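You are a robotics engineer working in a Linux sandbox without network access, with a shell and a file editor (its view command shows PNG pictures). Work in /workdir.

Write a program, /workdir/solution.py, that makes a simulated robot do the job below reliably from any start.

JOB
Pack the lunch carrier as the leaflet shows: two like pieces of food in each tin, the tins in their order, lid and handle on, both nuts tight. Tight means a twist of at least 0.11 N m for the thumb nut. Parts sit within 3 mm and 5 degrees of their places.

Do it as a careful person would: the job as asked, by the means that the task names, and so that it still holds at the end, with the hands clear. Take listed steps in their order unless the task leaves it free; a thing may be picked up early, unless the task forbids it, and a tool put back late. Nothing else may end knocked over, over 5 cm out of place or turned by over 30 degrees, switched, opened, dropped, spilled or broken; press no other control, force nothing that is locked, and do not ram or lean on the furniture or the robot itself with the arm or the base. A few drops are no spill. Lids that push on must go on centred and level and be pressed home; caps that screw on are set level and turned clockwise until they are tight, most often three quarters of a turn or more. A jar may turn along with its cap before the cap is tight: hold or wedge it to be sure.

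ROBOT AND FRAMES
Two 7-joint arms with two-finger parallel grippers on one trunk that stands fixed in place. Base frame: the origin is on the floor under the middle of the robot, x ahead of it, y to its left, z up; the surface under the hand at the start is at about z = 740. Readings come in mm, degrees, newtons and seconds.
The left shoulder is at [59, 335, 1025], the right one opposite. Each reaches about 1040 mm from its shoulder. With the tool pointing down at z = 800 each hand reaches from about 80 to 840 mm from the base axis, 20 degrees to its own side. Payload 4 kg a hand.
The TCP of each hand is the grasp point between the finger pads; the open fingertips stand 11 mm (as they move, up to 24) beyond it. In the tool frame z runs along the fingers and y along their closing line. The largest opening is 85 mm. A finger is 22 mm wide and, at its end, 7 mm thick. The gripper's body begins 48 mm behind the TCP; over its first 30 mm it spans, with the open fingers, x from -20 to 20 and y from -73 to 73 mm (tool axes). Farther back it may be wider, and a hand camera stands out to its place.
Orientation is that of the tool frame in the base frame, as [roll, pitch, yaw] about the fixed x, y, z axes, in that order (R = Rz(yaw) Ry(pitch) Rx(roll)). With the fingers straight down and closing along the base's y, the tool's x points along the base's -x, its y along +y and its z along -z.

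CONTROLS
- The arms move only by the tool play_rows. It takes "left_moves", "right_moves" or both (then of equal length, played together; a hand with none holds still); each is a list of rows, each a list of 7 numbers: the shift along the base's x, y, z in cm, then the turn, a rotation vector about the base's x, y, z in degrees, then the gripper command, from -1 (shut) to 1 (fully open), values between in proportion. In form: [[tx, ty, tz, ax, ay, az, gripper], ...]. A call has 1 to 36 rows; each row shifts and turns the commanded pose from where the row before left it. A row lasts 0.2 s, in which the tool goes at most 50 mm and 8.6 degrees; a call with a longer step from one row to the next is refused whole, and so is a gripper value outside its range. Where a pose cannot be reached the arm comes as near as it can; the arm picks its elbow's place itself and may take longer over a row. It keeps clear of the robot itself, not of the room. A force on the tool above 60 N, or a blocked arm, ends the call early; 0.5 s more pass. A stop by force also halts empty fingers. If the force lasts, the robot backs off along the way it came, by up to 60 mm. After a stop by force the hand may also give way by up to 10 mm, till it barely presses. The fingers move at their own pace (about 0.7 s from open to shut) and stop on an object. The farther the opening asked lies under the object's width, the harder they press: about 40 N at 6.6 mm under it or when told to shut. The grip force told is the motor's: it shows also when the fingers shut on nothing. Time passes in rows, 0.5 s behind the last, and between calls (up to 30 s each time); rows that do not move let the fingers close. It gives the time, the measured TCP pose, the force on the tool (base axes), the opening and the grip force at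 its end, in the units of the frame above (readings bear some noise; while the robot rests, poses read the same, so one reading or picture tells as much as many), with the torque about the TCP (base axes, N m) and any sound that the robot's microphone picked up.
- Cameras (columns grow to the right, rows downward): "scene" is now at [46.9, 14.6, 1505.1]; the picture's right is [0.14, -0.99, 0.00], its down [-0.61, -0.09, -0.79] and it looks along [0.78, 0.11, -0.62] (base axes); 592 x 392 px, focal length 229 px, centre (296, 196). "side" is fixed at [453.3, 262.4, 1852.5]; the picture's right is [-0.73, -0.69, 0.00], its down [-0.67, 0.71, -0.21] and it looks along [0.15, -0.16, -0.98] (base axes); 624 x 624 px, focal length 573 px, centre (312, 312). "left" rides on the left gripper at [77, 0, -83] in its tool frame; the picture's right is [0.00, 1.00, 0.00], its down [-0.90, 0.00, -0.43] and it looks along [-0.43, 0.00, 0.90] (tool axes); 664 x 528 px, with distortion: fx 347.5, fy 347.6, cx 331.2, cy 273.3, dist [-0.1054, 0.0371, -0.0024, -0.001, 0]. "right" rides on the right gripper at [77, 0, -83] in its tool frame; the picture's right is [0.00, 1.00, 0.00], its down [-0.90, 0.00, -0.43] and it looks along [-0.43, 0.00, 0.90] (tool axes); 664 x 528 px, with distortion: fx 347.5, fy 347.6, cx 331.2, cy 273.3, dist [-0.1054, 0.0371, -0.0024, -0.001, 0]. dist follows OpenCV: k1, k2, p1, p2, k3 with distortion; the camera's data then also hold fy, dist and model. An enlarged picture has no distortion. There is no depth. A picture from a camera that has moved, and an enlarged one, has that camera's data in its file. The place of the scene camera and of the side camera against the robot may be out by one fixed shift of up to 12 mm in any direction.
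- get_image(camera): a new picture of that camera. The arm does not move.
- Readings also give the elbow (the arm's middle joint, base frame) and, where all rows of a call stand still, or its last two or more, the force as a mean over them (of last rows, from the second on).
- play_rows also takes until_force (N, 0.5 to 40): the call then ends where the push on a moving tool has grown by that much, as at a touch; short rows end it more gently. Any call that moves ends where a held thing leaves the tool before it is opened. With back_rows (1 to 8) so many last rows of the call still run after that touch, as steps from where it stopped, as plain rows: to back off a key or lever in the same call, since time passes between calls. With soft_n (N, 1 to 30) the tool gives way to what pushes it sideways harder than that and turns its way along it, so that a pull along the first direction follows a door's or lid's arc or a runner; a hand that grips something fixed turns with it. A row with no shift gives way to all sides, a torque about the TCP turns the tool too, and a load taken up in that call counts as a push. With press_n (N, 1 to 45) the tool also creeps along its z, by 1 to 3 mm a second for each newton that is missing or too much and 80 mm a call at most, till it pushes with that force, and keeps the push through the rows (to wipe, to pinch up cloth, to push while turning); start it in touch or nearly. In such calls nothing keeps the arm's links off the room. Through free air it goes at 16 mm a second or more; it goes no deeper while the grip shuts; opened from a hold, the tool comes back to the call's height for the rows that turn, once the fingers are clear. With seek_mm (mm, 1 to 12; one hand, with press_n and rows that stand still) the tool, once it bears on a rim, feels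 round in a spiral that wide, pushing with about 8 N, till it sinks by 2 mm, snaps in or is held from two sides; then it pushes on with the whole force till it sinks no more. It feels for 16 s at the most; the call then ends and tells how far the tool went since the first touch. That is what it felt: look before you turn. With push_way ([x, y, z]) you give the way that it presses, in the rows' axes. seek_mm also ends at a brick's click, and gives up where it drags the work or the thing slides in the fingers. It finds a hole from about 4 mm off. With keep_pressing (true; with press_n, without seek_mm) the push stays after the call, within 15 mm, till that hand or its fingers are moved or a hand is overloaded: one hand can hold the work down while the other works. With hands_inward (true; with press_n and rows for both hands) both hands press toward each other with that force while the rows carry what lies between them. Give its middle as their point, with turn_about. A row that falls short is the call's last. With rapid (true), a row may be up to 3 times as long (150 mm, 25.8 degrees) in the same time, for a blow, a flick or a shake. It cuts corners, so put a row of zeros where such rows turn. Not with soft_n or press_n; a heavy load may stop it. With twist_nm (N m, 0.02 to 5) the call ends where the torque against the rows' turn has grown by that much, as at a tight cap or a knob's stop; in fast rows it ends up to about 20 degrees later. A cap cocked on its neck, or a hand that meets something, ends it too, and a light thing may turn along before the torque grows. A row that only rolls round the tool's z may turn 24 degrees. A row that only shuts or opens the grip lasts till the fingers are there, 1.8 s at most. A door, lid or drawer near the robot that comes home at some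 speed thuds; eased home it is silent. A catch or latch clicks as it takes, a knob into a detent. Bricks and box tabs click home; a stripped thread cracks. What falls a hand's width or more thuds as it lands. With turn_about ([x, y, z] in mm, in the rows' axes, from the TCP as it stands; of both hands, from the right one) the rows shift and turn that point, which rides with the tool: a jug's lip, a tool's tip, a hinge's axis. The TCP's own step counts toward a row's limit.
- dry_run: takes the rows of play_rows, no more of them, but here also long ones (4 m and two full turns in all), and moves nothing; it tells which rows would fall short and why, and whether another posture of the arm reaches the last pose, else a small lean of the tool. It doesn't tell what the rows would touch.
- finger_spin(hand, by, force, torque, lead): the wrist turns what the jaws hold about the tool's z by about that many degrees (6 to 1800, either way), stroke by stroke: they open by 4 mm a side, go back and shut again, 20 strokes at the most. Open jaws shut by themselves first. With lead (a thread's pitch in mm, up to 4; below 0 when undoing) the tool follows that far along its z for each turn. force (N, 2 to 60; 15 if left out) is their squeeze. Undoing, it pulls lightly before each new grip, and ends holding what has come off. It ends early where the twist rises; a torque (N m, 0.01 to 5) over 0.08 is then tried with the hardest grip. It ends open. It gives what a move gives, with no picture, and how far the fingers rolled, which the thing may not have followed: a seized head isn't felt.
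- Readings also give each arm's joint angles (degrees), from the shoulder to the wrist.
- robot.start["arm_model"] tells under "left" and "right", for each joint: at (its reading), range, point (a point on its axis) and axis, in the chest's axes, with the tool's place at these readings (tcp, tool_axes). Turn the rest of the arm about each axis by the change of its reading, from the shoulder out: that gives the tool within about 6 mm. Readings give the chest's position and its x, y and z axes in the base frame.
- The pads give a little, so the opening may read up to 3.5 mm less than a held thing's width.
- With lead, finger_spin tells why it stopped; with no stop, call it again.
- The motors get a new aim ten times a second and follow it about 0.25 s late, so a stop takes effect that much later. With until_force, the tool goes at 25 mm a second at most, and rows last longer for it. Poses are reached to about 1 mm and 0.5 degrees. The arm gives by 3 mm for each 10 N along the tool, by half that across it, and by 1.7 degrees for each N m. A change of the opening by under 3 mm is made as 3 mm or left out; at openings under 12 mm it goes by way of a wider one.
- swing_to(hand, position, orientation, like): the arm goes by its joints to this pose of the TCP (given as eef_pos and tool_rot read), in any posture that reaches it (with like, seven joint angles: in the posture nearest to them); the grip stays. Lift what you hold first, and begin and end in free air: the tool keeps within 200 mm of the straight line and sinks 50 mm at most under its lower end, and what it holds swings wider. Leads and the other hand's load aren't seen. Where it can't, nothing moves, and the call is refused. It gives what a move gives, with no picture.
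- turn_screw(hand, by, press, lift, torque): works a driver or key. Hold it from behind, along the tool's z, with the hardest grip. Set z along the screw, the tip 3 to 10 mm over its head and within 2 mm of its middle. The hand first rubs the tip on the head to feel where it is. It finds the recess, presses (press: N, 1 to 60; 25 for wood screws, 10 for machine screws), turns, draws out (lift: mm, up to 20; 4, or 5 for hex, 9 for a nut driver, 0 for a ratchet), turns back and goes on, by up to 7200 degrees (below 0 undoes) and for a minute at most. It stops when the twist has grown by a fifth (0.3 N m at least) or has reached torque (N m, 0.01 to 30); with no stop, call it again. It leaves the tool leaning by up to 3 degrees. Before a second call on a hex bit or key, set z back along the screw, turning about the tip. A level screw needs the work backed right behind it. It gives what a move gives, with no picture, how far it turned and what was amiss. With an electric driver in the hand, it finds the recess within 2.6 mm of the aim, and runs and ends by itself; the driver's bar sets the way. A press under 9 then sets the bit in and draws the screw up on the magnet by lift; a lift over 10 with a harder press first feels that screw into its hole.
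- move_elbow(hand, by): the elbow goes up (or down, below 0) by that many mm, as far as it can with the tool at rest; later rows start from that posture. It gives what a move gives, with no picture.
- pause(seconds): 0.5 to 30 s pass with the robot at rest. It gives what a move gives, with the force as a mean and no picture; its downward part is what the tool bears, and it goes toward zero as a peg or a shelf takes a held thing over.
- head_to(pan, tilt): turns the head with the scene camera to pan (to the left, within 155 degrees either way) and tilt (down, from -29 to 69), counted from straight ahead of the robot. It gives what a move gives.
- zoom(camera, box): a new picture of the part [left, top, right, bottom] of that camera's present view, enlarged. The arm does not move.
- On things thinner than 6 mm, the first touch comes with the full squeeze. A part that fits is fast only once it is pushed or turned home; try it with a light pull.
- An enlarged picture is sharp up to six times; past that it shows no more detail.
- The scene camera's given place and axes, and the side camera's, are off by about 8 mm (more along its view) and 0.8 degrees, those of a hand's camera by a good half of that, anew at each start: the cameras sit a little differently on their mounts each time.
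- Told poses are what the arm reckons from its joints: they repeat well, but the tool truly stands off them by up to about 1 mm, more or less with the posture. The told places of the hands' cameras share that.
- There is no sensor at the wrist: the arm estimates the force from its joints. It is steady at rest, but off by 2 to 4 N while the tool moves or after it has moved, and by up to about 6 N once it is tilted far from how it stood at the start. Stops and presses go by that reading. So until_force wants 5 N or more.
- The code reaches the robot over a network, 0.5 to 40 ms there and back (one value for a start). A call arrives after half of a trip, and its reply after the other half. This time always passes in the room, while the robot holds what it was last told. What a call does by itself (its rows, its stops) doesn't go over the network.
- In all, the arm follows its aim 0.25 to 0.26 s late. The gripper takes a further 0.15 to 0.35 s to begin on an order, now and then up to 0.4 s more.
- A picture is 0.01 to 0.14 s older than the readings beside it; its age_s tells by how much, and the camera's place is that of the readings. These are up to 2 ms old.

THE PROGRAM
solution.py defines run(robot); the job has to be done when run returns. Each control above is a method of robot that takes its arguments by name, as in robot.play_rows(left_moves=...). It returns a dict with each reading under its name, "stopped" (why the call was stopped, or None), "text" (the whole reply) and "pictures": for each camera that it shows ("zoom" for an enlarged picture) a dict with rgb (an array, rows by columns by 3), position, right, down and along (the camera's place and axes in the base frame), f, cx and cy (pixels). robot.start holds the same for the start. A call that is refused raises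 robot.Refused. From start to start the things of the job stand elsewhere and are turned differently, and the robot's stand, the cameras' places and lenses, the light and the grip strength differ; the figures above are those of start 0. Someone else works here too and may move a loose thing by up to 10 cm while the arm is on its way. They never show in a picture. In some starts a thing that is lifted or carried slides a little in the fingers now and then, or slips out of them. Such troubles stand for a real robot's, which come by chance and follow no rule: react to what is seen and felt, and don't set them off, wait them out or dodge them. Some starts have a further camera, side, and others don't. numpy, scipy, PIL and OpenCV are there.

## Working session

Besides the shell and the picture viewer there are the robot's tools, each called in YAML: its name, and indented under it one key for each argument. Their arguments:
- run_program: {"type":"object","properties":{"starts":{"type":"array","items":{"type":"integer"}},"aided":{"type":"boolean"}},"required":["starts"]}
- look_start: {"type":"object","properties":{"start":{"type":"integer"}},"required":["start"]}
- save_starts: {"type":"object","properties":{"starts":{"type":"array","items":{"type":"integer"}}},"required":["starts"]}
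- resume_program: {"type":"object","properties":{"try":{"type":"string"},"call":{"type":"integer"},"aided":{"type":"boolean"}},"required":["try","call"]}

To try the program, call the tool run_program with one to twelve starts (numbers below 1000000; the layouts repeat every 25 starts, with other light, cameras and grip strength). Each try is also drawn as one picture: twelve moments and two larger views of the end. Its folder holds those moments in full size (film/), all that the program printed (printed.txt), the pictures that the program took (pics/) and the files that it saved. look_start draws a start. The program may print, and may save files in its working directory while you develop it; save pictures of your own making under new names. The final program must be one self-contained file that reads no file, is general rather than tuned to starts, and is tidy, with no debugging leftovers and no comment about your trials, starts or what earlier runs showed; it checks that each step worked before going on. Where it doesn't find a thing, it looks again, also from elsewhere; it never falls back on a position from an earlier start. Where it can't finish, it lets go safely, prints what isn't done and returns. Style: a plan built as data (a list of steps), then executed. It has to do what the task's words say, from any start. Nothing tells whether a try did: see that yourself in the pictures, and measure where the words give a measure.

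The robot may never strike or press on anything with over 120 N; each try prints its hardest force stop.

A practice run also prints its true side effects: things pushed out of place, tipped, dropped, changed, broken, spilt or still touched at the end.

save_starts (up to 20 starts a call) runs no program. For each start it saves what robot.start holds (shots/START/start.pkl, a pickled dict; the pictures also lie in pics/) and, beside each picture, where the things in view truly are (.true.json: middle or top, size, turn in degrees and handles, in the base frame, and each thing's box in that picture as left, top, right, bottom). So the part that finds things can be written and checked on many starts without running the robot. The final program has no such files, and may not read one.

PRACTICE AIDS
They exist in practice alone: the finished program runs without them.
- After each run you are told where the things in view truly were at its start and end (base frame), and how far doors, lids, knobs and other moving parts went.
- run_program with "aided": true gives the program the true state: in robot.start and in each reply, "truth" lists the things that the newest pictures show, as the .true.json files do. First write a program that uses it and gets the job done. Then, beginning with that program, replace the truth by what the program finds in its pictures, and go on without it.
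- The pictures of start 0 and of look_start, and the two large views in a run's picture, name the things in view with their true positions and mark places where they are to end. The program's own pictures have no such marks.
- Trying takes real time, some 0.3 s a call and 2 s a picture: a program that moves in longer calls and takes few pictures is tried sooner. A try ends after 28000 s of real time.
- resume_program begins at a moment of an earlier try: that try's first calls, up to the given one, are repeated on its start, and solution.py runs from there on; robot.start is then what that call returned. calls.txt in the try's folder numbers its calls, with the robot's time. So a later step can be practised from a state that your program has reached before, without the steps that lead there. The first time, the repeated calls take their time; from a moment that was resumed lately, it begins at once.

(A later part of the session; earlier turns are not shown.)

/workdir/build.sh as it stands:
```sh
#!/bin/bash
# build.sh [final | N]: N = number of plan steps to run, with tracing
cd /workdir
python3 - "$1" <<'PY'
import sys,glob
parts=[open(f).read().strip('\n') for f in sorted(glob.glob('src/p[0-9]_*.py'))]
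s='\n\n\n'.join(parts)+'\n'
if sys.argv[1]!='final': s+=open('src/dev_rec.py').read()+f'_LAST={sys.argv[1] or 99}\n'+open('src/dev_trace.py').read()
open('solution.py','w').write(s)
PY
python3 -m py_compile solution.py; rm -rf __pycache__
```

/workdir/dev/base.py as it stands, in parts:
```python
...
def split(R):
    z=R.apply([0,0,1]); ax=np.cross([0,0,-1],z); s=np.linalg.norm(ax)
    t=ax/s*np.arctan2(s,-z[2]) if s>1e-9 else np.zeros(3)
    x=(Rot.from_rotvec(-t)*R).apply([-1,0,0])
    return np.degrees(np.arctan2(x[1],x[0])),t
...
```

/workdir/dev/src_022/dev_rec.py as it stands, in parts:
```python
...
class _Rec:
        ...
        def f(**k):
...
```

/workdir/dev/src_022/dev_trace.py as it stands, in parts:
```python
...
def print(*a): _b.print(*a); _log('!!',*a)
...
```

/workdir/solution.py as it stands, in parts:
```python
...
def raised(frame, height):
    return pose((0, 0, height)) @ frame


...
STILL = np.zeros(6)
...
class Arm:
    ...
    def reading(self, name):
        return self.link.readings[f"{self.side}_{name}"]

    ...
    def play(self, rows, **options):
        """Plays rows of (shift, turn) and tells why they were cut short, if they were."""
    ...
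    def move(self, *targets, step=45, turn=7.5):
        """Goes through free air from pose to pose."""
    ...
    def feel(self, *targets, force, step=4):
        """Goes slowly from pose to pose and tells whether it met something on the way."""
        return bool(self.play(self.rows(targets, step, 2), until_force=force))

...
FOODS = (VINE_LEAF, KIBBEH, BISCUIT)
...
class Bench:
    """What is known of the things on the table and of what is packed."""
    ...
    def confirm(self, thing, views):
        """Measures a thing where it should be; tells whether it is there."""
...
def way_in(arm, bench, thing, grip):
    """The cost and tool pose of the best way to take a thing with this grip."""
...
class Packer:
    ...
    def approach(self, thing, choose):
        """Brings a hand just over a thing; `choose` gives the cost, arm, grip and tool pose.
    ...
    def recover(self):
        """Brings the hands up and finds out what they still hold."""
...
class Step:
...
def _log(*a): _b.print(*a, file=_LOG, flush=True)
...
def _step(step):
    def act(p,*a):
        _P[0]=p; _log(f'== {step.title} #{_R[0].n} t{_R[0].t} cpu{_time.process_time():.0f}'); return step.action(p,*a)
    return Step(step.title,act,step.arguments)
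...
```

```bash
cd /workdir; cat > dev/t13.py <<'EOF'
import glob,re,sys
import numpy as np
for d in sorted(glob.glob(f'runs/{sys.argv[1]}_start*'),key=lambda s:int(s.split('start')[1])):
    print(d)
    for l in open(d+'/log.txt'):
        if l.startswith('XX ('):
            k,m,xy,out=eval(l[3:].replace('np.float64',''))
            g=np.array([o[0] for o in out]);f=np.array([o[1] for o in out]);f2=np.array([o[4] for o in out]);g2=np.array([o[3] for o in out])
            odd=[(i,)+o for i,o in enumerate(out) if o[1]>11 or o[4]>11 or not o[2] or not o[5] or o[6]]
            print(' ',k,m,xy,'n',len(out),'gap %.1f..%.1f'%(g.min(),g.max()),'f %.1f/%.1f/%.1f'%(f.min(),np.median(f),f.max()),'f2 %.1f/%.1f/%.1f'%(f2.min(),np.median(f2),f2.max()),odd[:4],len(odd))
        elif l.startswith(('XX','!!')): print('  ',l.strip()[:150])
EOF
python3 dev/t13.py 025 | cut -c1-260
```

```text
runs/025_start0
  vine C [645, -94] n 24 gap 33.9..37.4 f 0.0/1.1/6.5 f2 0.0/1.1/6.8 [(4, 35.5, 1.2, False, 35.9, 2.2, True, False), (5, 35.9, 1.5, True, 35.9, 1.5, False, False), (11, 35.9, 0.2, False, 35.9, 0.3, True, False), (12, 35.9, 0.2, False, 35.9, 0.4, True, False)] 
  kibb A [645, -169] n 24 gap 41.3..44.1 f 0.0/0.1/3.9 f2 0.0/0.1/3.7 [(2, 44.1, 0.1, False, 41.3, 0.0, True, False)] 1
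  bisc B [575, -169] n 24 gap 42.1..42.1 f 7.3/7.8/8.4 f2 7.1/7.9/8.4 [] 0
  vine A [575, -244] n 24 gap 32.8..39.8 f 0.7/2.1/12.5 f2 0.1/1.9/2.8 [(21, 32.8, 12.5, False, 41.3, 0.1, True, False)] 1
  kibb B [575, -94] n 24 gap 40.6..41.3 f 5.3/8.6/9.3 f2 4.8/8.4/9.5 [] 0
  bisc C [645, -244] n 24 gap 42.1..42.5 f 7.0/8.0/11.2 f2 7.3/7.8/10.9 [(2, 42.5, 11.2, True, 42.1, 8.0, True, False), (6, 42.5, 11.1, True, 42.5, 10.9, True, False)] 2
   !! The lunch carrier is packed.
runs/025_start1
  vine C [629, -31] n 24 gap 34.0..41.1 f 0.1/0.6/4.3 f2 0.0/0.8/1.3 [(0, 36.7, 4.3, True, 35.5, 0.4, False, False), (2, 41.1, 1.4, False, 36.0, 0.9, True, False), (4, 36.0, 0.5, False, 36.0, 0.6, True, False), (5, 36.0, 0.4, False, 36.0, 0.7, True, False)] 6
  kibb A [627, -105] n 24 gap 41.1..44.9 f 0.1/0.8/2.0 f2 0.2/0.7/2.5 [(0, 44.9, 0.1, False, 41.7, 1.0, True, False)] 1
  bisc B [557, -103] n 24 gap 42.0..42.0 f 6.5/7.0/7.8 f2 6.2/7.0/7.6 [] 0
  vine A [555, -178] n 24 gap 37.2..42.0 f 0.0/0.7/20.1 f2 0.1/0.6/2.2 [(1, 37.2, 20.1, True, 39.3, 2.2, False, False), (4, 41.1, 0.5, True, 38.8, 0.5, False, False), (5, 38.8, 0.6, False, 38.8, 0.1, True, False), (6, 38.8, 0.7, False, 38.8, 0.8, True, False)]
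  kibb B [560, -28] n 24 gap 40.8..41.1 f 4.9/7.2/8.2 f2 5.1/7.0/8.3 [] 0
  bisc C [625, -180] n 24 gap 42.0..42.3 f 6.3/7.2/8.1 f2 6.2/7.1/7.6 [] 0
   !! The lunch carrier is packed.
runs/025_start2
  vine C [609, -108] n 24 gap 37.2..37.5 f 2.7/3.3/4.0 f2 2.5/3.2/4.2 [] 0
  kibb A [592, -182] n 24 gap 39.6..50.7 f 0.1/1.8/20.0 f2 0.0/1.6/2.5 [(2, 42.3, 0.7, False, 42.0, 1.6, True, False), (7, 39.6, 20.0, True, 49.5, 0.0, False, False), (9, 47.7, 1.5, False, 41.7, 1.6, True, False), (11, 44.4, 0.2, False, 42.0, 1.6, True, False)
  bisc B [524, -167] n 24 gap 42.0..42.3 f 4.4/4.9/5.5 f2 4.1/4.8/5.5 [] 0
  vine A [508, -240] n 24 gap 39.3..39.9 f 1.1/2.0/6.3 f2 0.9/1.8/16.6 [(3, 39.9, 2.2, True, 39.3, 0.9, False, False), (10, 39.6, 6.3, False, 39.6, 1.4, True, False), (23, 39.6, 1.4, True, 36.0, 16.6, True, False)] 3
  kibb B [540, -93] n 24 gap 40.8..41.7 f 4.6/5.0/5.8 f2 4.0/5.0/5.4 [] 0
  bisc C [577, -255] n 24 gap 42.3..42.3 f 4.3/4.9/5.6 f2 4.4/4.9/5.4 [] 0
   !! The lunch carrier is packed.
runs/025_start3
  vine C [608, -141] n 24 gap 36.8..42.4 f 1.3/3.2/3.8 f2 2.3/3.0/3.3 [(6, 42.4, 1.3, False, 37.2, 3.0, True, False)] 1
  kibb A [664, -54] n 24 gap 41.6..42.4 f 1.4/2.0/2.9 f2 1.6/2.2/2.6 [] 0
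  bisc B [595, -67] n 24 gap 42.0..42.4 f 4.0/4.5/6.6 f2 3.9/5.5/6.3 [] 0
  vine A [649, 19] n 24 gap 38.8..48.4 f 0.1/1.7/4.2 f2 1.0/1.6/2.2 [(10, 42.0, 1.6, False, 39.2, 1.6, True, False), (14, 40.8, 4.2, False, 39.2, 1.3, True, False), (20, 48.4, 0.1, False, 39.2, 1.4, True, False)] 3
  kibb B [581, 6] n 24 gap 40.8..41.6 f 4.2/5.2/7.2 f2 4.0/5.5/6.9 [] 0
  bisc C [677, -128] n 24 gap 42.0..42.4 f 3.2/4.3/5.3 f2 3.4/4.3/5.9 [] 0
   !! The lunch carrier is packed.
runs/025_start4
  vine B [511, -96] n 24 gap 36.9..38.1 f 2.4/2.8/3.6 f2 1.7/2.5/3.4 [] 0
  kibb C [521, 54] n 24 gap 41.2..41.5 f 3.7/4.4/5.2 f2 3.7/4.4/5.2 [] 0
  bisc A [582, -100] n 24 gap 41.9..42.5 f 1.6/2.2/3.1 f2 1.4/2.3/3.0 [] 0
  vine C [590, 50] n 24 gap 37.2..38.1 f 2.6/3.2/3.6 f2 2.1/2.5/3.3 [] 0
  kibb A [586, -25] n 24 gap 39.7..49.6 f 0.9/1.8/19.0 f2 0.0/1.7/2.1 [(4, 41.9, 1.2, False, 41.9, 1.0, True, False), (8, 43.7, 0.9, False, 41.9, 0.3, True, False), (12, 39.7, 19.0, True, 41.5, 0.0, False, False), (15, 49.6, 2.4, False, 41.5, 1.9, True, False)
  bisc B [534, 4] n 24 gap 41.9..42.5 f 3.4/4.4/5.1 f2 3.9/4.5/5.2 [] 0
   !! The lunch carrier is packed.
runs/025_start5
  vine C [569, -179] n 24 gap 36.7..37.6 f 3.0/3.9/4.5 f2 3.0/3.5/4.4 [] 0
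  kibb A [631, -97] n 24 gap 41.1..50.0 f 0.0/1.9/21.0 f2 0.5/1.8/2.8 [(6, 49.6, 0.1, False, 42.0, 1.3, True, False), (9, 50.0, 1.4, False, 42.0, 1.6, True, False), (12, 41.1, 21.0, False, 42.0, 1.0, True, False), (14, 49.1, 1.0, False, 42.0, 1.6, True, False)
  bisc B [639, -172] n 24 gap 42.3..42.3 f 5.0/7.0/8.1 f2 5.2/7.3/8.2 [] 0
  vine A [623, -23] n 24 gap 34.9..48.5 f 0.0/1.9/15.4 f2 0.1/1.7/2.5 [(3, 39.6, 2.6, False, 42.0, 0.1, True, False), (10, 47.3, 0.9, False, 38.4, 1.7, True, False), (12, 34.9, 15.4, True, 40.0, 2.5, False, False), (15, 39.3, 2.2, False, 38.8, 1.5, True, False
  kibb B [554, -29] n 24 gap 40.8..41.7 f 5.8/6.4/8.2 f2 5.7/6.6/7.8 [] 0
  bisc C [562, -104] n 24 gap 42.3..42.3 f 4.8/7.3/8.2 f2 5.0/7.4/8.0 [] 0
   !! The lunch carrier is packed.
runs/025_start6
  vine C [645, 5] n 24 gap 34.8..37.2 f 0.8/2.0/7.3 f2 0.9/1.7/6.3 [(11, 36.0, 1.1, False, 35.5, 1.4, True, False), (22, 35.5, 1.3, True, 35.5, 1.2, False, False)] 2
  kibb A [646, -69] n 24 gap 41.2..43.6 f 0.0/0.1/1.3 f2 0.0/0.1/0.4 [(0, 43.6, 1.3, False, 41.2, 0.0, True, False)] 1
  bisc B [646, -145] n 24 gap 42.0..42.0 f 7.4/7.9/9.0 f2 7.0/7.8/11.1 [(9, 42.0, 8.3, True, 42.0, 11.1, True, False)] 1
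  vine A [575, -145] n 24 gap 37.2..39.1 f 0.0/1.5/3.6 f2 0.0/1.4/3.0 [(11, 38.9, 0.3, False, 38.9, 0.9, True, False), (12, 38.9, 0.1, False, 38.9, 0.7, True, False), (20, 38.4, 0.0, False, 38.9, 0.0, True, False)] 3
  kibb B [576, 5] n 24 gap 39.1..41.2 f 0.0/3.1/10.1 f2 0.6/3.1/10.1 [(9, 40.0, 4.9, False, 40.0, 2.9, True, False), (13, 41.2, 0.0, False, 38.9, 2.0, True, False)] 2
  bisc C [576, -69] n 24 gap 42.0..42.0 f 7.8/8.6/11.4 f2 8.2/10.9/11.7 [(2, 42.0, 11.0, True, 42.0, 11.2, True, False), (3, 42.0, 10.9, True, 42.0, 11.7, True, False), (5, 42.0, 7.9, True, 42.0, 11.2, True, False), (6, 42.0, 11.4, True, 42.0, 10.6, True, Fals
   !! The lunch carrier is packed.
runs/025_start10
  vine A [603, -13] n 24 gap 32.3..39.1 f 0.5/1.6/11.3 f2 0.1/1.4/2.7 [(6, 39.1, 1.0, False, 39.1, 0.6, True, False), (9, 38.8, 1.0, False, 38.8, 1.1, True, False), (10, 38.8, 1.2, False, 38.4, 1.1, True, False), (14, 38.8, 0.6, True, 38.8, 1.0, False, False)]
  kibb B [589, -86] n 24 gap 40.8..41.1 f 6.8/8.8/10.4 f2 6.2/8.9/10.6 [] 0
  bisc C [575, -158] n 24 gap 42.5..42.5 f 8.0/8.6/11.5 f2 7.9/8.5/11.7 [(0, 42.5, 11.5, True, 42.5, 11.2, True, False), (3, 42.5, 10.8, True, 42.5, 11.7, True, False), (5, 42.5, 8.3, True, 42.5, 11.6, True, False)] 3
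  vine B [506, -146] n 24 gap 36.0..37.1 f 1.6/4.2/4.6 f2 1.0/4.0/4.7 [(23, 36.0, 1.6, False, 36.0, 1.0, True, False)] 1
  kibb C [535, 1] n 24 gap 40.5..41.1 f 6.4/8.9/10.4 f2 6.4/8.6/9.9 [] 0
  bisc A [520, -72] n 24 gap 42.5..42.5 f 3.3/4.4/4.8 f2 2.5/4.2/5.0 [(9, 42.5, 4.3, True, 42.2, 2.5, False, False)] 1
   !! The lunch carrier is packed.
```

```bash
cd /workdir; cat > dev/t14.py <<'EOF'
import glob,re,sys
import numpy as np
for s in sys.argv[2:]:
    d=f'runs/{sys.argv[1]}_start{s}'
    print(d)
    for l in open(d+'/log.txt'):
        if l.startswith('XX ('):
            k,m,xy,out=eval(l[3:].replace('np.float64',''))
            if k=='bisc' or (k=='kibb' and s!='6'): continue
            print(' ',k,m,xy,' '.join(f"{o[0]}/{o[1]}{'' if o[2] else '!'}>{o[4]}{'' if o[5] else '!'}" for o in out))
EOF
python3 dev/t14.py 025 0 1 6 10 5; cat runs/025_start6/printed.txt | head; ls runs/025_start6
```

```text
runs/025_start0
  vine C [645, -94] 37.1/3.9>3.9 35.1/6.5>6.8 36.3/4.8>4.9 35.1/6.2>6.5 35.5/1.2!>2.2 35.9/1.5>1.5! 34.7/2.3>1.7 35.1/1.2>1.4 34.7/1.6>1.6 35.9/1.6>1.0 35.9/1.0>0.7 35.9/0.2!>0.3 35.9/0.2!>0.4 35.9/0.4!>0.7 37.4/0.7!>0.0 36.3/0.4!>0.7 35.9/0.7!>0.1 35.9/0.3!>0.7 35.5/0.0!>0.2 34.3/1.1>1.2 35.5/0.0>1.1 35.5/0.4>0.8 35.9/0.6>0.8! 33.9/1.7>1.6
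  vine A [575, -244] 39.8/2.1>1.2 38.2/2.1>2.3 39.4/2.1>1.8 39.4/2.0>1.6 38.6/2.2>1.8 39.4/1.7>1.4 38.2/3.1>2.8 37.8/2.5>2.4 39.4/1.7>2.2 38.2/2.5>2.2 37.8/2.5>2.2 39.4/1.4>2.0 38.2/2.9>1.9 38.2/3.2>2.5 38.2/2.5>2.2 38.6/1.9>1.1 39.4/2.1>1.4 38.6/1.9>1.7 39.4/1.8>1.4 38.6/2.4>2.0 39.4/2.2>2.2 32.8/12.5!>0.1 38.6/1.8>0.5 38.6/0.7>0.3
runs/025_start1
  vine C [629, -31] 36.7/4.3>0.4! 36.0/0.4>0.9 41.1/1.4!>0.9 36.4/0.8>1.1 36.0/0.5!>0.6 36.0/0.4!>0.7 34.9/1.8>1.3 35.5/0.9>1.1 36.0/0.3>0.9 36.0/0.4>0.8 40.0/0.1>0.6! 35.5/0.8>1.0 35.5/0.8>1.3 36.0/0.4>0.5 36.0/0.1>0.6 36.0/0.1!>0.8 36.4/0.6>0.4 34.0/1.3>1.3 36.0/0.9>0.5 36.4/0.4>0.1 35.5/0.9>0.4 35.5/0.8>0.5 36.0/0.1>0.8 36.0/0.5>0.0
  vine A [555, -178] 39.3/1.9>1.5 37.2/20.1>2.2! 38.8/1.0>1.1 38.8/1.3>0.5 41.1/0.5>0.5! 38.8/0.6!>0.1 38.8/0.7!>0.8 40.0/3.9!>0.3 37.6/2.0>1.8 38.4/1.4>1.1 38.8/0.7>0.8 38.8/1.0>0.6 42.0/1.9!>0.7 38.8/0.7!>0.7 38.8/0.6!>0.3 39.3/0.0!>0.2 38.8/0.1!>0.6 38.8/0.2!>0.2 38.8/0.1!>0.9 38.4/0.8>0.2 38.8/0.7>0.3 38.8/0.7>0.7 38.8/0.0!>0.4 38.4/1.3>0.5
runs/025_start6
  vine C [645, 5] 35.2/5.7>5.6 36.8/2.9>3.3 35.5/5.0>4.9 35.2/6.1>5.8 36.0/4.7>4.1 35.2/5.4>6.0 35.5/5.5>5.1 37.2/3.6>3.3 34.8/6.3>6.3 35.2/6.4>5.6 34.8/7.3>6.1 36.0/1.1!>1.4 36.0/1.0>0.9 35.2/2.1>1.8 35.2/1.6>1.1 34.8/2.0>1.5 36.0/1.0>1.4 34.8/1.6>1.5 35.2/1.6>1.3 35.5/0.8>1.6 36.0/1.1>1.1 35.2/1.3>1.3 35.5/1.3>1.2! 36.0/1.1>0.9
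  kibb A [646, -69] 43.6/1.3!>0.0 41.2/0.0>0.0 41.2/0.0>0.1 41.2/0.3>0.1 41.2/0.0>0.1 41.2/0.1>0.1 41.2/0.2>0.0 41.2/0.0>0.1 41.2/0.0>0.1 41.2/0.0>0.1 41.2/0.4>0.1 41.2/0.0>0.1 41.2/0.0>0.0 41.2/0.2>0.0 41.2/0.2>0.0 41.2/0.1>0.0 41.2/0.2>0.1 41.2/0.3>0.4 41.2/0.1>0.0 41.2/0.1>0.0 41.2/0.1>0.0 41.2/0.0>0.1 41.2/0.1>0.1 41.2/0.0>0.1
  vine A [575, -145] 39.1/1.8>1.7 37.6/3.4>2.6 37.6/2.6>1.7 38.9/2.0>1.6 39.1/1.7>1.7 37.9/2.4>2.4 39.1/1.7>1.3 37.6/2.8>3.0 37.6/3.6>2.9 38.4/2.6>2.1 37.6/2.9>2.8 38.9/0.3!>0.9 38.9/0.1!>0.7 37.2/1.1>0.8 37.6/1.3>1.2 37.2/1.7>0.8 37.2/1.3>1.2 37.2/1.1>1.1 37.2/1.2>1.8 37.2/1.1>1.5 38.4/0.0!>0.0 38.9/0.3>0.4 39.1/0.7>0.2 39.1/0.2>0.7
  kibb B [576, 5] 40.4/8.1>8.7 40.4/9.4>9.5 40.4/7.6>8.2 40.4/9.5>9.0 40.4/9.7>8.9 40.4/8.3>8.5 40.4/9.1>9.8 40.4/9.7>10.1 40.4/10.1>9.9 40.0/4.9!>2.9 39.6/3.8>3.4 39.6/3.5>3.7 39.6/2.8>3.9 41.2/0.0!>2.0 39.1/1.1>1.4 39.1/0.8>0.9 39.6/0.5>0.6 39.1/2.2>2.0 39.1/0.7>0.7 39.6/0.7>1.0 39.1/2.0>1.7 39.1/1.0>1.0 39.6/1.0>0.8 39.1/2.4>1.9
runs/025_start10
  vine A [603, -13] 38.8/2.4>2.5 39.1/1.7>1.8 37.7/2.1>2.7 39.1/1.7>1.8 38.8/2.3>1.9 39.1/1.9>1.7 39.1/1.0!>0.6 38.4/1.4>1.0 38.8/0.8>1.0 38.8/1.0!>1.1 38.8/1.2!>1.1 38.8/0.5>1.6 37.1/1.6>1.6 37.7/2.2>1.9 38.8/0.6>1.0! 37.7/2.1>1.9 38.8/1.2>1.1 32.3/11.3>0.1! 38.8/1.5>0.6 37.7/2.2>2.2 38.4/1.1>0.9 38.8/1.0>1.2 39.1/0.7!>0.8 37.7/1.8>1.5
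  vine B [506, -146] 37.1/3.8>4.0 37.1/4.1>3.5 37.1/3.8>3.9 37.1/3.9>4.2 37.1/4.4>3.6 37.1/4.3>3.6 37.1/4.6>4.2 37.1/3.3>3.9 37.1/4.1>3.7 37.1/4.6>4.1 37.1/3.8>3.6 37.1/4.3>3.8 37.1/4.5>4.5 37.1/4.2>4.6 36.7/4.1>3.9 36.7/4.3>4.7 36.7/4.3>4.1 36.7/4.4>4.2 36.7/4.0>4.4 36.7/4.6>4.2 36.7/4.3>3.9 36.7/4.0>4.7 36.7/3.9>4.0 36.0/1.6!>1.0
runs/025_start5
  vine C [569, -179] 37.6/4.4>3.8 37.6/3.0>3.1 37.2/3.8>3.5 37.6/3.9>3.4 37.2/4.3>3.6 37.6/3.7>3.5 37.2/4.5>3.2 37.2/3.7>4.0 37.6/3.3>3.4 37.2/4.1>4.3 37.2/4.2>3.0 37.6/4.0>3.0 36.7/4.4>4.4 37.2/3.8>3.8 36.7/3.9>4.2 37.2/4.3>3.4 36.7/4.0>4.4 37.2/3.9>3.2 37.2/3.7>3.4 37.2/3.8>3.3 37.2/3.1>3.7 36.7/4.5>4.3 37.2/3.1>3.0 36.7/3.1>3.6
  vine A [623, -23] 38.8/2.2>1.8 39.3/1.1>1.9 38.8/1.9>1.5 39.6/2.6!>0.1 39.3/2.0>2.0 38.8/2.2>1.8 39.3/1.1>0.8 38.8/1.5>1.5 39.3/1.8>1.6 38.8/1.9>1.7 47.3/0.9!>1.7 38.8/1.9>1.6 34.9/15.4>2.5! 38.4/2.0>1.7 38.8/0.7>1.7 39.3/2.2!>1.5 48.5/1.4!>1.3 38.4/2.2>1.3 38.8/1.4>1.6 46.4/1.8!>1.9 38.4/1.9>2.0 38.8/1.4>1.1 36.4/0.0>1.7! 38.4/1.8>1.8
The lunch carrier is packed.
calls.txt
film
film.png
log.txt
pics
printed.txt
replies.pkl
solution.py
```

```bash
cd /workdir; for s in 0 1 2 3 4 5 6 10; do echo "start $s: $(grep -E ' g (0\.[0-9]|1\.[0-9]|2\.[0-9]) ' runs/025_start$s/log.txt | head -6 | sed -E 's/.*#[0-9]+ (.) .* g ([0-9.]+ [0-9.]+) .*/\1 \2;/' | tr '\n' ' ')  tin: $(grep -hE ' g (4\.[0-9]|3\.[0-9]) ' runs/02[123]_start$s/log.txt 2>/dev/null| head -3 | sed -E 's/.*#[0-9]+ (.) .* g ([0-9.]+ [0-9.]+) .*/\1 \2;/' | tr '\n' ' ')"; done; grep -n -B3 -A12 "g 32.8" runs/025_start0/log.txt | cut -c1-220 | head -40
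```

```text
start 0: r 0.0 32.2; r 0.0 32.5; l 0.0 31.4; l 0.0 31.9; l 0.0 32.3; l 0.0 31.6;   tin: l 4.3 37.2; l 4.3 37.2; l 4.3 37.2; 
start 1: r 0.0 26.2; r 0.0 26.3; l 0.0 28.9; l 0.0 29.5; l 0.0 26.5;   tin: l 4.4 33.8; l 4.4 33.4; l 4.4 33.2; 
start 2: r 0.0 20.2; r 0.0 20.4; l 0.0 20.6; l 0.0 20.5; l 0.0 14.3;   tin: l 4.5 22.5; l 4.5 22.7; l 4.5 22.2; 
start 3: r 0.0 17.6; r 0.0 18.4; l 0.0 17.6; l 0.0 17.9; l 0.0 18.1; l 0.0 18.1;   tin: l 4.8 19.4; l 4.8 18.8; l 4.4 19.4; 
start 4: r 0.0 18.9; r 0.0 18.5; l 0.0 18.0; l 0.0 18.1; l 0.0 18.4;   tin: l 4.3 20.6; l 4.3 20.8; l 4.3 20.2; 
start 5: r 0.0 22.4; r 0.0 21.8; l 0.0 21.0; l 0.0 21.0; l 0.0 21.5; l 0.0 21.3;   tin: l 4.4 24.3; l 4.8 24.3; l 4.8 24.6; 
start 6: r 0.0 33.0; r 0.0 32.6; l 0.0 33.0; l 0.0 33.2; l 0.0 32.7;   tin: l 4.3 38.0; l 4.3 38.3; l 4.3 38.0; 
start 10: r 0.0 34.5; r 0.0 34.5; l 0.0 22.6; l 0.0 22.4; l 0.0 33.4;   tin: l 4.8 39.8; l 4.8 39.8; l 4.8 40.2; 
379-  #359 r 524.6 n2 [ 573.8 -244.7  768.2] [179.7   0.   45.1] [ 0.1 -0.4  0.6] Tz 0.13 g 39.4 2.2 j7 23.3  
380-  #360 r 525.9 n4 [ 573.9 -244.2  767.8] [179.7   0.1  45.1] [-1.  -1.1  0.7] Tz 0.12 g 38.6 2.2 j7 23.3  
381-  #361 r 527.2 n2 [ 573.9 -244.3  766.5] [179.8   0.1  45.1] [-0.7 -1.8  1.8] Tz 0.14 g 56.6 0.1 j7 23.3  
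382:  #362 r 529.3 n2 [ 573.8 -243.6  768. ] [-179.8   -0.2   45.1] [-2.  -2.1  3.9] Tz 0.21 g 32.8 12.5 j7 23.8  ['stopped in row 2 (right hand): the held thing left the tool; the commanded pose is now the measured one'
383-  #363 r 531.7 n4 [ 573.5 -243.4  768. ] [-179.9   -0.4   45.2] [ 0.4 -1.1 -1.9] Tz 0.04 g 41.3 0.1 j7 23.8  
384-  #364 r 533.1 n2 [ 575.8 -245.3  766.6] [-179.8    0.3   45.1] [ 0.5 -0.1 -1.9] Tz 0.17 g 56.6 0.0 j7 23.9  
385-  #365 r 534.5 n2 [ 575.4 -244.9  767.8] [-179.9    0.3   44.7] [1.4 0.5 0.5] Tz 0.1 g 38.6 1.8 j7 23.4  
386-  #366 r 535.8 n4 [ 575.7 -245.   767.4] [-179.9    0.4   44.7] [-2.3  1.   1.2] Tz 0.13 g 38.6 0.5 j7 23.5  
387-  #367 r 537.1 n2 [ 574.3 -244.2  767.5] [179.8  -0.1  45.2] [-0.8  0.9  0.2] Tz -0.01 g 56.6 0.1 j7 23.6  
388-  #368 r 538.6 n2 [ 574.5 -244.4  767.7] [-179.9   -0.3   45.2] [-0.9  0.7 -0.8] Tz 0.13 g 38.6 0.7 j7 23.9  
389-  #369 r 540.0 n4 [ 574.5 -244.5  767.3] [-179.9   -0.3   45.2] [ 0.1 -0.7  0.9] Tz 0.14 g 38.6 0.3 j7 23.9  
390-  #370 r 541.3 n2 [ 574.5 -244.5  767.3] [-179.9   -0.3   45.2] [ 0.1 -0.8  1.1] Tz 0.14 g 56.9 0.0 j7 23.9  
391-XX ('vine', 'A', [575, -244], [(39.8, 2.1, True, 39.4, 1.2, True, False), (38.2, 2.1, True, 38.2, 2.3, True, False), (39.4, 2.1, True, 38.6, 1.8, True, False), (39.4, 2.0, True, 39.4, 1.6, True, False), (38.6, 2.2, T
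392-  #371 r 542.4 n3 [ 574.1 -244.7  827.4] [179.9   0.4  44.7] [-0.7 -0.7 -1.1] Tz -0.05 g 56.9 0.1 j7 24.5  
393-  #372 r 544.4 n7 [ 574.5 -243.9 1000.2] [179.9   0.4  44.8] [ 0.   0.3 -0.9] Tz -0.04 g 56.9 0.0 j7 28.0  
394-  #373 r 546.7 n9 [595.7 -82.2 998.9] [179.9  -0.2  30. ] [-0.2 -0.8 -1.1] Tz 0.13 g 56.9 0.1 j7 0.2  
```

```bash
cd /workdir; cat > dev/t15.py <<'EOF'
import pickle,sys,glob
import numpy as np
def load(d):
    f=open(d+'/replies.pkl','rb');o=[]
    while True:
        try:o.append(pickle.load(f))
        except EOFError:return o
for s in sys.argv[2:]:
    R=load(f'runs/{sys.argv[1]}_start{s}');print('start',s)
    rows=[]
    for a,b,c in zip(R,R[1:],R[2:]):
        n,name,k,d=b
        if name!='play_rows':continue
        h='left' if 'left_moves' in k else 'right'; m=np.array(k[h+'_moves'])
        if len(m)!=2 or np.abs(m[:,:6]).max()>0: continue
        ask=(m[0,6]+1)*42.5
        if not 30<ask<42:continue
        rows.append((n,round(ask,1),round(d['time_s']-a[3]['time_s'],1),a[3][h+'_finger_gap'],a[3][h+'_finger_force'],d[h+'_finger_gap'],d[h+'_finger_force'],d[h+'_force'][2],bool(d['stopped'])))
    A=np.array(rows,float)
    for ask in np.unique(A[:,1]):
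        B=A[A[:,1]==ask]; print(' ask',ask,'dur',dict(zip(*np.unique(B[:,2],return_counts=True))))
    for r in rows:
        if r[5]>43 or r[6]>12 or r[2]>1.9: print('   ',r)
EOF
python3 dev/t15.py 025 2 4 5 0 | sed 's/np.float64//g; s/np.int64//g' | cut -c1-200
```

```text
start 2
 ask 35.5 dur {(1.1): (2), (1.2): (1), (1.3): (18), (1.4): (2), (1.8): (1)}
 ask 38.3 dur {(1.3): (16), (1.4): (2), (1.5): (2), (1.6): (1), (2.2): (1), (2.4): (1), (2.5): (1)}
 ask 38.7 dur {(1.3): (17), (1.5): (6), (1.6): (1)}
 ask 39.6 dur {(0.9): (1), (1.1): (6), (1.2): (1), (1.3): (30), (1.4): (4), (1.5): (5), (1.7): (1)}
 ask 41.0 dur {(1.3): (13), (1.5): (4), (1.9): (1), (2.1): (2), (2.2): (2), (2.3): (1), (2.6): (1)}
    (142, (41.0), 2.1, 56.4, 0.1, 42.3, 0.7, 0.2, True)
    (157, (41.0), 1.3, 56.4, 0.0, 39.6, 20.0, 0.1, False)
    (164, (41.0), 1.9, 56.4, 0.0, 47.7, 1.5, 0.4, True)
    (170, (41.0), 2.3, 56.4, 0.1, 44.4, 0.2, 1.8, True)
    (179, (41.0), 2.2, 56.4, 0.0, 44.4, 2.0, 0.9, True)
    (197, (41.0), 2.6, 56.4, 0.0, 42.0, 2.2, 0.9, True)
    (203, (41.0), 2.2, 56.4, 0.0, 50.7, 0.1, 0.4, True)
    (206, (41.0), 2.1, 56.4, 0.0, 45.9, 2.0, 0.5, True)
    (313, (38.3), 2.5, 56.1, 0.1, 39.6, 1.2, 0.3, False)
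    (328, (38.3), 2.4, 56.1, 0.1, 39.6, 6.3, 0.7, True)
    (349, (38.3), 2.2, 56.1, 0.1, 39.6, 1.1, 2.0, False)
start 4
 ask 35.5 dur {(1.1): (2), (1.2): (2), (1.3): (21), (1.4): (14), (1.5): (4), (1.6): (1), (1.8): (2), (2.0): (2)}
 ask 38.7 dur {(1.1): (4), (1.2): (3), (1.3): (12), (1.4): (5)}
 ask 39.6 dur {(1.3): (13), (1.4): (5), (1.5): (4), (1.7): (1), (1.8): (1)}
 ask 41.0 dur {(1.3): (19), (1.4): (14), (1.5): (9), (1.6): (1), (1.7): (1), (2.0): (3), (2.3): (1)}
    (50, (35.5), 2.0, 56.1, 0.0, 37.2, 2.8, 1.3, False)
    (101, (35.5), 2.0, 56.1, 0.2, 37.2, 3.3, 1.4, False)
    (412, (41.0), 2.3, 56.4, 0.1, 41.9, 1.2, 1.6, True)
    (424, (41.0), 2.0, 56.4, 0.1, 43.7, 0.9, 2.3, True)
    (436, (41.0), 1.3, 56.4, 0.0, 39.7, 19.0, 2.5, False)
    (446, (41.0), 2.0, 56.4, 0.0, 49.6, 2.4, 1.0, True)
    (452, (41.0), 2.0, 56.4, 0.1, 47.1, 1.8, 2.0, True)
    (461, (41.0), 1.4, 56.4, 0.1, 40.0, 18.0, 2.3, False)
start 5
 ask 35.5 dur {(1.1): (1), (1.3): (7), (1.4): (5), (1.5): (1), (1.6): (2), (1.8): (4), (1.9): (3), (2.0): (1)}
 ask 38.3 dur {(1.3): (9), (1.4): (3), (1.5): (3), (1.6): (1), (1.9): (1), (2.0): (3), (2.1): (2), (2.3): (1), (2.4): (1)}
 ask 38.7 dur {(1.3): (8), (1.4): (2), (1.5): (4), (1.6): (2), (1.8): (6), (1.9): (2)}
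 ask 39.6 dur {(0.9): (4), (1.0): (4), (1.1): (2), (1.2): (2), (1.3): (11), (1.4): (12), (1.5): (3), (1.6): (1), (1.8): (3), (1.9): (6)}
 ask 41.0 dur {(1.3): (8), (1.4): (7), (1.5): (2), (1.9): (1), (2.0): (2), (2.1): (4)}
    (70, (35.5), 2.0, 44.0, 0.2, 37.2, 4.1, 3.5, False)
    (155, (41.0), 1.9, 56.4, 0.1, 49.6, 0.1, 1.0, True)
    (164, (41.0), 2.0, 56.4, 0.0, 50.0, 1.4, 0.4, True)
    (173, (41.0), 2.1, 56.4, 0.0, 41.1, 21.0, -0.4, True)
    (179, (41.0), 2.1, 56.4, 0.1, 49.1, 1.0, -0.1, True)
    (188, (41.0), 2.0, 56.4, 0.1, 49.1, 0.8, 0.5, True)
    (194, (41.0), 2.1, 56.4, 0.1, 49.1, 2.0, 0.6, True)
    (197, (41.0), 2.1, 56.4, 0.1, 49.6, 0.0, 0.7, True)
    (306, (38.3), 2.4, 56.8, 0.1, 39.6, 2.6, 0.4, True)
    (321, (38.3), 2.1, 56.8, 0.2, 39.3, 1.8, -0.1, False)
    (327, (38.3), 2.0, 56.8, 0.0, 47.3, 0.9, 0.9, True)
    (333, (38.3), 1.9, 56.4, 0.0, 34.9, 15.4, 1.8, False)
    (343, (38.3), 2.0, 56.8, 0.0, 39.3, 2.2, 1.2, True)
    (346, (38.3), 2.1, 56.4, 0.1, 48.5, 1.4, 0.6, True)
    (355, (38.3), 2.0, 56.4, 0.1, 46.4, 1.8, 0.6, True)
    (364, (38.3), 2.3, 56.4, 0.0, 36.4, 0.0, 0.9, False)
start 0
 ask 35.5 dur {(1.1): (1), (1.3): (7), (1.4): (3), (1.5): (4), (1.7): (2), (1.8): (2), (1.9): (3), (2.0): (1), (2.1): (1)}
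 ask 38.3 dur {(1.3): (8), (1.4): (4), (1.5): (8), (1.6): (2), (1.7): (1), (2.1): (1)}
 ask 38.7 dur {(1.3): (16), (1.4): (3), (1.5): (3), (1.7): (1), (2.1): (1)}
 ask 39.6 dur {(0.9): (8), (1.1): (1), (1.3): (16), (1.4): (16), (1.5): (5), (1.6): (2)}
 ask 41.0 dur {(1.3): (15), (1.4): (4), (1.5): (3), (1.6): (1), (2.1): (1)}
    (99, (35.5), 2.1, 44.1, 0.0, 35.9, 0.7, 1.5, True)
    (103, (35.5), 2.0, 44.1, 0.1, 35.9, 0.3, 0.0, True)
    (145, (41.0), 2.1, 56.6, 0.1, 44.1, 0.1, -0.4, True)
    (362, (38.3), 2.1, 56.6, 0.1, 32.8, 12.5, 3.9, True)
    (427, (38.7), 2.1, 56.6, 0.1, 41.0, 7.9, 0.7, False)
```

```bash
cd /workdir; cat > dev/x_food3.py <<'EOF'

def _sweep(p):
    b=p.bench; raw=_R[0].r
    r=raw.dry_run(left_moves=[[0,0,0.1,0,0,0,1]]); fast='left_finger_gap' in r
    _log('XX dry',fast,list(r)[:12],r['text'][:200])
    things=[t for t in b.loose if t.kind in FOODS]
    for thing in (things[1],things[0]):
        up=4.4
        def choose():
            o=[]
            for arm in p.arms:
                g=thing.kind.grips[0]; c,t=way_in(arm,b,thing,g); o.append((c+2*arm.is_parked,arm,g,t))
            return min(o,key=lambda x:x[0])
        try:
            arm,tool=p.approach(thing,choose)
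            arm.feel(raised(tool,4),raised(tool,-14),force=5,step=2.5)
            z0=arm.tool[2,3]; tool=raised(tool,z0+up-tool[2,3])
            arm.move(tool); s=arm.side
            for i in range(14 if fast else 7):
                ask={'vine':38.3 if i<5 else 35.5,'kibb':41}[thing.name[:4]]
                arm.opening=ask; t0=arm.link.readings['time_s']
                arm.play([[0,0,0.2,0,0,0]]); out=[(round(arm.link.readings['time_s']-t0,1),arm.gap,arm.reading('finger_force'))]
                for k in range(36 if fast else 14):
                    _time.sleep(0.04 if fast else 0.07)
                    r=raw.dry_run(left_moves=[[0,0,0.1,0,0,0,1]]) if fast else raw.get_image(camera='scene')
                    out.append((round(r['time_s']-t0,1),r[s+'_finger_gap'],r[s+'_finger_force']))
                _log('XX',thing.name[:4],ask,' '.join(f'{t}:{g}/{f}' for t,g,f in out))
                arm.opening=56
                arm.play([STILL,*arm.rows([tool],5,5)])
            arm.move(raised(tool,60))
        except Trouble as e: _log('XX trouble',e); p.recover()
Bench.confirm.__globals__['looks_like0']=looks_like
def looks_like(kind,views,frame):
    return _sys._getframe(1).f_code.co_name=='confirm' or looks_like0(kind,views,frame)
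PLAN=[PLAN[0],_step(Step('sweep',_sweep))]
EOF
./build.sh; cat dev/x_food3.py >> solution.py
```

```text
(no output)
```

run_program:
  starts: [2,6,5]
  aided: true

```text
start 2: the program ran to its end; ended at 72 s after 35 calls; force stops 0; side effects: lc food1b is still touched; picture: runs/026_start2/film.png
truly, at the start (base frame, mm): carrier frame middle [661.0, 85.0, 813.0], turned -94.0 degrees; green tin middle [562.0, 278.0, 760.0], turned -92.0 degrees; stuffed vine leaf middle [509.0, -240.0, 755.0], turned -22.0 degrees; stuffed vine leaf middle [609.0, -108.0, 755.0], turned 18.0 degrees; red tin middle [741.0, 512.0, 760.0], turned -111.0 degrees; kibbeh dome middle [541.0, -94.0, 757.0], turned -102.0 degrees; kibbeh dome middle [593.0, -182.0, 757.0], turned 58.0 degrees; yellow tin middle [771.0, 290.0, 760.0], turned -110.0 degrees; semolina biscuit middle [525.0, -167.0, 755.0], turned -62.0 degrees; semolina biscuit middle [577.0, -255.0, 755.0], turned 98.0 degrees; carrier lid middle [760.0, -94.0, 754.0], turned -104.0 degrees; carrier handle middle [775.0, -271.0, 771.0], turned -10.0 degrees; thumb nut middle [553.0, 64.0, 748.0], turned -42.0 degrees; thumb nut middle [519.0, 126.0, 748.0], turned 8.0 degrees; blue platter middle [559.0, -174.0, 746.0], turned -102.0 degrees
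truly, at the end (base frame, mm): carrier frame middle [661.0, 85.0, 813.0], turned -94.0 degrees; green tin middle [562.0, 278.0, 760.0], turned -92.0 degrees; stuffed vine leaf middle [509.0, -240.0, 755.0], turned -22.0 degrees; stuffed vine leaf middle [609.0, -108.0, 755.0], turned 18.0 degrees; red tin middle [741.0, 512.0, 760.0], turned -111.0 degrees; kibbeh dome middle [541.0, -94.0, 757.0], turned -102.0 degrees; kibbeh dome middle [593.0, -181.0, 757.0], turned 58.0 degrees; yellow tin middle [771.0, 290.0, 760.0], turned -110.0 degrees; semolina biscuit middle [525.0, -167.0, 755.0], turned -62.0 degrees; semolina biscuit middle [577.0, -255.0, 755.0], turned 98.0 degrees; carrier lid middle [760.0, -94.0, 754.0], turned -104.0 degrees; carrier handle middle [775.0, -271.0, 771.0], turned -10.0 degrees; thumb nut middle [553.0, 64.0, 748.0], turned -42.0 degrees; thumb nut middle [519.0, 126.0, 748.0], turned 8.0 degrees; blue platter middle [559.0, -174.0, 746.0], turned -102.0 degrees
_R[0])
         ~~~~^^^^^^^
  File "solution.py", line 1647, in run
    step.action(packer, *step.arguments)
    ~~~~~~~~~~~^^^^^^^^^^^^^^^^^^^^^^^^^
  File "solution.py", line 1709, in act
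    _P[0]=p; _log(f'== {step.title} #{_R[0].n} t{_R[0].t} cpu{_time.process_time():.0f}'); return step.action(p,*a)
                                                                                                  ~~~~~~~~~~~^^^^^^
  File "solution.py", line 1742, in _sweep
    out.append((round(r['time_s']-t0,1),r[s+'_finger_gap'],r[s+'_finger_force']))
                      ~^^^^^^^^^^
KeyError: 'time_s'

start 6: the program ran to its end; ended at 76 s after 35 calls; force stops 0; side effects: lc food1b is still touched; picture: runs/026_start6/film.png
truly, at the start (base frame, mm): carrier frame middle [717.0, 183.0, 813.0], turned 157.0 degrees; green tin middle [621.0, 417.0, 760.0], turned -77.0 degrees; stuffed vine leaf middle [575.0, -145.0, 755.0], turned -10.0 degrees; stuffed vine leaf middle [645.0, 5.0, 755.0], turned 30.0 degrees; red tin middle [686.0, 676.0, 760.0], turned -135.0 degrees; kibbeh dome middle [575.0, 5.0, 757.0], turned -90.0 degrees; kibbeh dome middle [645.0, -70.0, 757.0], turned 70.0 degrees; yellow tin middle [788.0, 417.0, 760.0], turned -83.0 degrees; semolina biscuit middle [575.0, -70.0, 755.0], turned -50.0 degrees; semolina biscuit middle [645.0, -145.0, 755.0], turned 110.0 degrees; carrier lid middle [816.0, -12.0, 754.0], turned -100.0 degrees; carrier handle middle [860.0, -161.0, 771.0], turned -144.0 degrees; thumb nut middle [536.0, 155.0, 748.0], turned -39.0 degrees; thumb nut middle [566.0, 99.0, 748.0], turned 45.0 degrees; blue platter middle [610.0, -70.0, 746.0], turned -90.0 degrees
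truly, at the end (base frame, mm): carrier frame middle [717.0, 183.0, 813.0], turned 157.0 degrees; green tin middle [621.0, 417.0, 760.0], turned -77.0 degrees; stuffed vine leaf middle [575.0, -145.0, 755.0], turned -10.0 degrees; stuffed vine leaf middle [645.0, 5.0, 755.0], turned 30.0 degrees; red tin middle [686.0, 676.0, 760.0], turned -135.0 degrees; kibbeh dome middle [575.0, 5.0, 757.0], turned -90.0 degrees; kibbeh dome middle [645.0, -70.0, 757.0], turned 70.0 degrees; yellow tin middle [788.0, 417.0, 760.0], turned -83.0 degrees; semolina biscuit middle [575.0, -70.0, 755.0], turned -50.0 degrees; semolina biscuit middle [645.0, -145.0, 755.0], turned 110.0 degrees; carrier lid middle [816.0, -12.0, 754.0], turned -100.0 degrees; carrier handle middle [860.0, -161.0, 771.0], turned -144.0 degrees; thumb nut middle [536.0, 155.0, 748.0], turned -39.0 degrees; thumb nut middle [566.0, 99.0, 748.0], turned 45.0 degrees; blue platter middle [610.0, -70.0, 746.0], turned -90.0 degrees
_R[0])
         ~~~~^^^^^^^
  File "solution.py", line 1647, in run
    step.action(packer, *step.arguments)
    ~~~~~~~~~~~^^^^^^^^^^^^^^^^^^^^^^^^^
  File "solution.py", line 1709, in act
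    _P[0]=p; _log(f'== {step.title} #{_R[0].n} t{_R[0].t} cpu{_time.process_time():.0f}'); return step.action(p,*a)
                                                                                                  ~~~~~~~~~~~^^^^^^
  File "solution.py", line 1742, in _sweep
    out.append((round(r['time_s']-t0,1),r[s+'_finger_gap'],r[s+'_finger_force']))
                      ~^^^^^^^^^^
KeyError: 'time_s'

start 5: the program ran to its end; ended at 73 s after 35 calls; force stops 0; side effects: lc food1b is still touched; picture: runs/026_start5/film.png
truly, at the start (base frame, mm): carrier frame middle [734.0, 169.0, 813.0], turned -8.0 degrees; green tin middle [600.0, 350.0, 760.0], turned -87.0 degrees; stuffed vine leaf middle [569.0, -179.0, 755.0], turned -4.0 degrees; stuffed vine leaf middle [624.0, -23.0, 755.0], turned 36.0 degrees; red tin middle [694.0, 558.0, 760.0], turned 95.0 degrees; kibbeh dome middle [554.0, -30.0, 757.0], turned -84.0 degrees; kibbeh dome middle [632.0, -97.0, 757.0], turned 76.0 degrees; yellow tin middle [775.0, 353.0, 760.0], turned -80.0 degrees; semolina biscuit middle [562.0, -104.0, 755.0], turned -44.0 degrees; semolina biscuit middle [639.0, -172.0, 755.0], turned 116.0 degrees; carrier lid middle [783.0, -51.0, 754.0], turned 165.0 degrees; carrier handle middle [639.0, -301.0, 771.0], turned 9.0 degrees; thumb nut middle [577.0, 521.0, 748.0], turned -161.0 degrees; thumb nut middle [738.0, -161.0, 748.0], turned -42.0 degrees; blue platter middle [597.0, -101.0, 746.0], turned -84.0 degrees
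truly, at the end (base frame, mm): carrier frame middle [734.0, 169.0, 813.0], turned -8.0 degrees; green tin middle [600.0, 350.0, 760.0], turned -87.0 degrees; stuffed vine leaf middle [569.0, -179.0, 755.0], turned -4.0 degrees; stuffed vine leaf middle [624.0, -23.0, 755.0], turned 36.0 degrees; red tin middle [694.0, 558.0, 760.0], turned 95.0 degrees; kibbeh dome middle [554.0, -30.0, 757.0], turned -84.0 degrees; kibbeh dome middle [632.0, -97.0, 758.0], turned 76.0 degrees; yellow tin middle [775.0, 353.0, 760.0], turned -80.0 degrees; semolina biscuit middle [562.0, -104.0, 755.0], turned -44.0 degrees; semolina biscuit middle [639.0, -172.0, 755.0], turned 116.0 degrees; carrier lid middle [783.0, -51.0, 754.0], turned 165.0 degrees; carrier handle middle [639.0, -301.0, 771.0], turned 9.0 degrees; thumb nut middle [577.0, 521.0, 748.0], turned -161.0 degrees; thumb nut middle [738.0, -161.0, 748.0], turned -42.0 degrees; blue platter middle [597.0, -101.0, 746.0], turned -84.0 degrees; carrier leaflet middle [1035.0, 106.0, 873.0], turned -93.0 degrees
_R[0])
         ~~~~^^^^^^^
  File "solution.py", line 1647, in run
    step.action(packer, *step.arguments)
    ~~~~~~~~~~~^^^^^^^^^^^^^^^^^^^^^^^^^
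  File "solution.py", line 1709, in act
    _P[0]=p; _log(f'== {step.title} #{_R[0].n} t{_R[0].t} cpu{_time.process_time():.0f}'); return step.action(p,*a)
                                                                                                  ~~~~~~~~~~~^^^^^^
  File "solution.py", line 1742, in _sweep
    out.append((round(r['time_s']-t0,1),r[s+'_finger_gap'],r[s+'_finger_force']))
                      ~^^^^^^^^^^
KeyError: 'time_s'
```

```bash
cd /workdir; grep XX runs/026_start2/log.txt | cut -c1-400; python3 - <<'EOF'
import pickle
f=open('runs/026_start2/replies.pkl','rb')
seen=set()
while True:
    try:n,name,k,d=pickle.load(f)
    except EOFError:break
    if name not in seen: seen.add(name); print(name,list(d),repr(d['text'][:300]))
EOF
```

```text
XX dry False ['stopped', 'text', 'every row is in reach', 'truth', 'pictures'] every row is in reach
start ['stopped', 'text', 'time_s', 'left_eef_pos', 'left_tool_rot', 'left_force', 'left_torque', 'left_finger_gap', 'left_finger_force', 'left_joint angles', 'left_elbow', 'right_eef_pos', 'right_tool_rot', 'right_force', 'right_torque', 'right_finger_gap', 'right_finger_force', 'right_joint angles', 'right_elbow', 'chest position', 'chest axes', 'head pan, tilt', 'truth', 'pictures', 'arm_model'] 'time_s: 0.0\nleft_eef_pos: [435.9, 146.7, 1046.2]\nleft_tool_rot: [180.0, 0.0, -180.0]\nleft_force: [0.0, 0.0, 0.0]\nleft_torque: [0.0, 0.0, 0.0]\nleft_finger_gap: 85.2\nleft_finger_force: 0.0\nleft_joint angles: [-0.4, 19.3, -36.5, 87.2, 11.6, 77.3, 142.8]\nleft_elbow: [195.0, 337.1, 1422.8]\nright_eef_pos:'
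play_rows ['stopped', 'text', 'time_s', 'left_eef_pos', 'left_tool_rot', 'left_force', 'left_mean force', 'left_torque', 'left_finger_gap', 'left_finger_force', 'left_joint angles', 'left_elbow', 'right_eef_pos', 'right_tool_rot', 'right_force', 'right_mean force', 'right_torque', 'right_finger_gap', 'right_finger_force', 'right_joint angles', 'right_elbow', "left joints allow a turn about the tool's z of", 'chest position', 'chest axes', 'head pan, tilt', 'truth', 'pictures'] 'time_s: 1.0\nleft_eef_pos: [435.8, 146.7, 1046.2]\nleft_tool_rot: [180.0, 0.0, -180.0]\nleft_force: [0.0, 0.1, 0.2]\nleft_mean force: [-0.03, 0.16, 0.12]\nleft_torque: [-0.02, 0.0, 0.01]\nleft_finger_gap: 85.2\nleft_finger_force: 0.0\nleft_joint angles: [-0.4, 19.3, -36.5, 87.2, 11.6, 77.3, 142.8]\nleft_elbo'
swing_to ['stopped', 'text', 'time_s', 'left_eef_pos', 'left_tool_rot', 'left_force', 'left_torque', 'left_finger_gap', 'left_finger_force', 'left_joint angles', 'left_elbow', 'right_eef_pos', 'right_tool_rot', 'right_force', 'right_torque', 'right_finger_gap', 'right_finger_force', 'right_joint angles', 'right_elbow', 'chest position', 'chest axes', 'head pan, tilt', 'truth', 'pictures'] 'time_s: 7.7\nleft_eef_pos: [430.0, 480.5, 1020.0]\nleft_tool_rot: [179.9, -0.2, -0.2]\nleft_force: [0.5, 0.0, -2.4]\nleft_torque: [0.07, 0.09, 0.24]\nleft_finger_gap: 85.2\nleft_finger_force: 0.0\nleft_joint angles: [-21.0, 14.0, 1.9, 95.2, -0.7, 70.7, 23.2]\nleft_elbow: [153.0, 372.2, 1432.9]\nright_eef_pos'
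get_image ['stopped', 'text', 'taken', 'truth', 'pictures'] 'taken'
```

```bash
cd /workdir; python3 - <<'EOF'
import pickle,glob,re
import numpy as np
S={}
for d in sorted(glob.glob('runs/*_start*')):
    s=int(d.split('start')[1])
    if s in S: continue
    try:f=open(d+'/replies.pkl','rb')
    except: continue
    v=[]
    for i in range(60):
        try:n,name,k,r=pickle.load(f)
        except Exception:break
        for h in('left','right'):
            if r.get(h+'_finger_gap',99)<1: v.append(r[h+'_finger_force'])
    if v:S[s]=round(float(np.percentile(v,75)),0)
print(dict(sorted(S.items())))
EOF
grep XX runs/024_start6/log.txt | cut -c1-1200 | head -4
```

```text
{0: 32.0, 1: 29.0, 2: 20.0, 3: 18.0, 4: 18.0, 5: 22.0, 6: 33.0, 7: 20.0, 8: 20.0, 9: 19.0, 10: 34.0, 11: 22.0, 12: 18.0, 19: 35.0, 26: 31.0, 28: 26.0, 30: 28.0, 32: 22.0, 34: 19.0, 36: 28.0, 38: 27.0, 40: 30.0, 42: 21.0, 44: 19.0}
XX vine up4.3 z763.6/767.8/767.8 ask41.5 42.0/0.6 42.0/0.0 
XX vine up4.3 z763.6/768.1/768.3 ask41.0 41.2/0.7 41.2/1.0 
XX vine up4.3 z763.6/767.6/767.9 ask40.6 39.6/1.0 39.6/0.6 
XX vine up4.3 z763.6/767.7/768.1 ask40.1 39.6/1.6 39.6/1.2 
```

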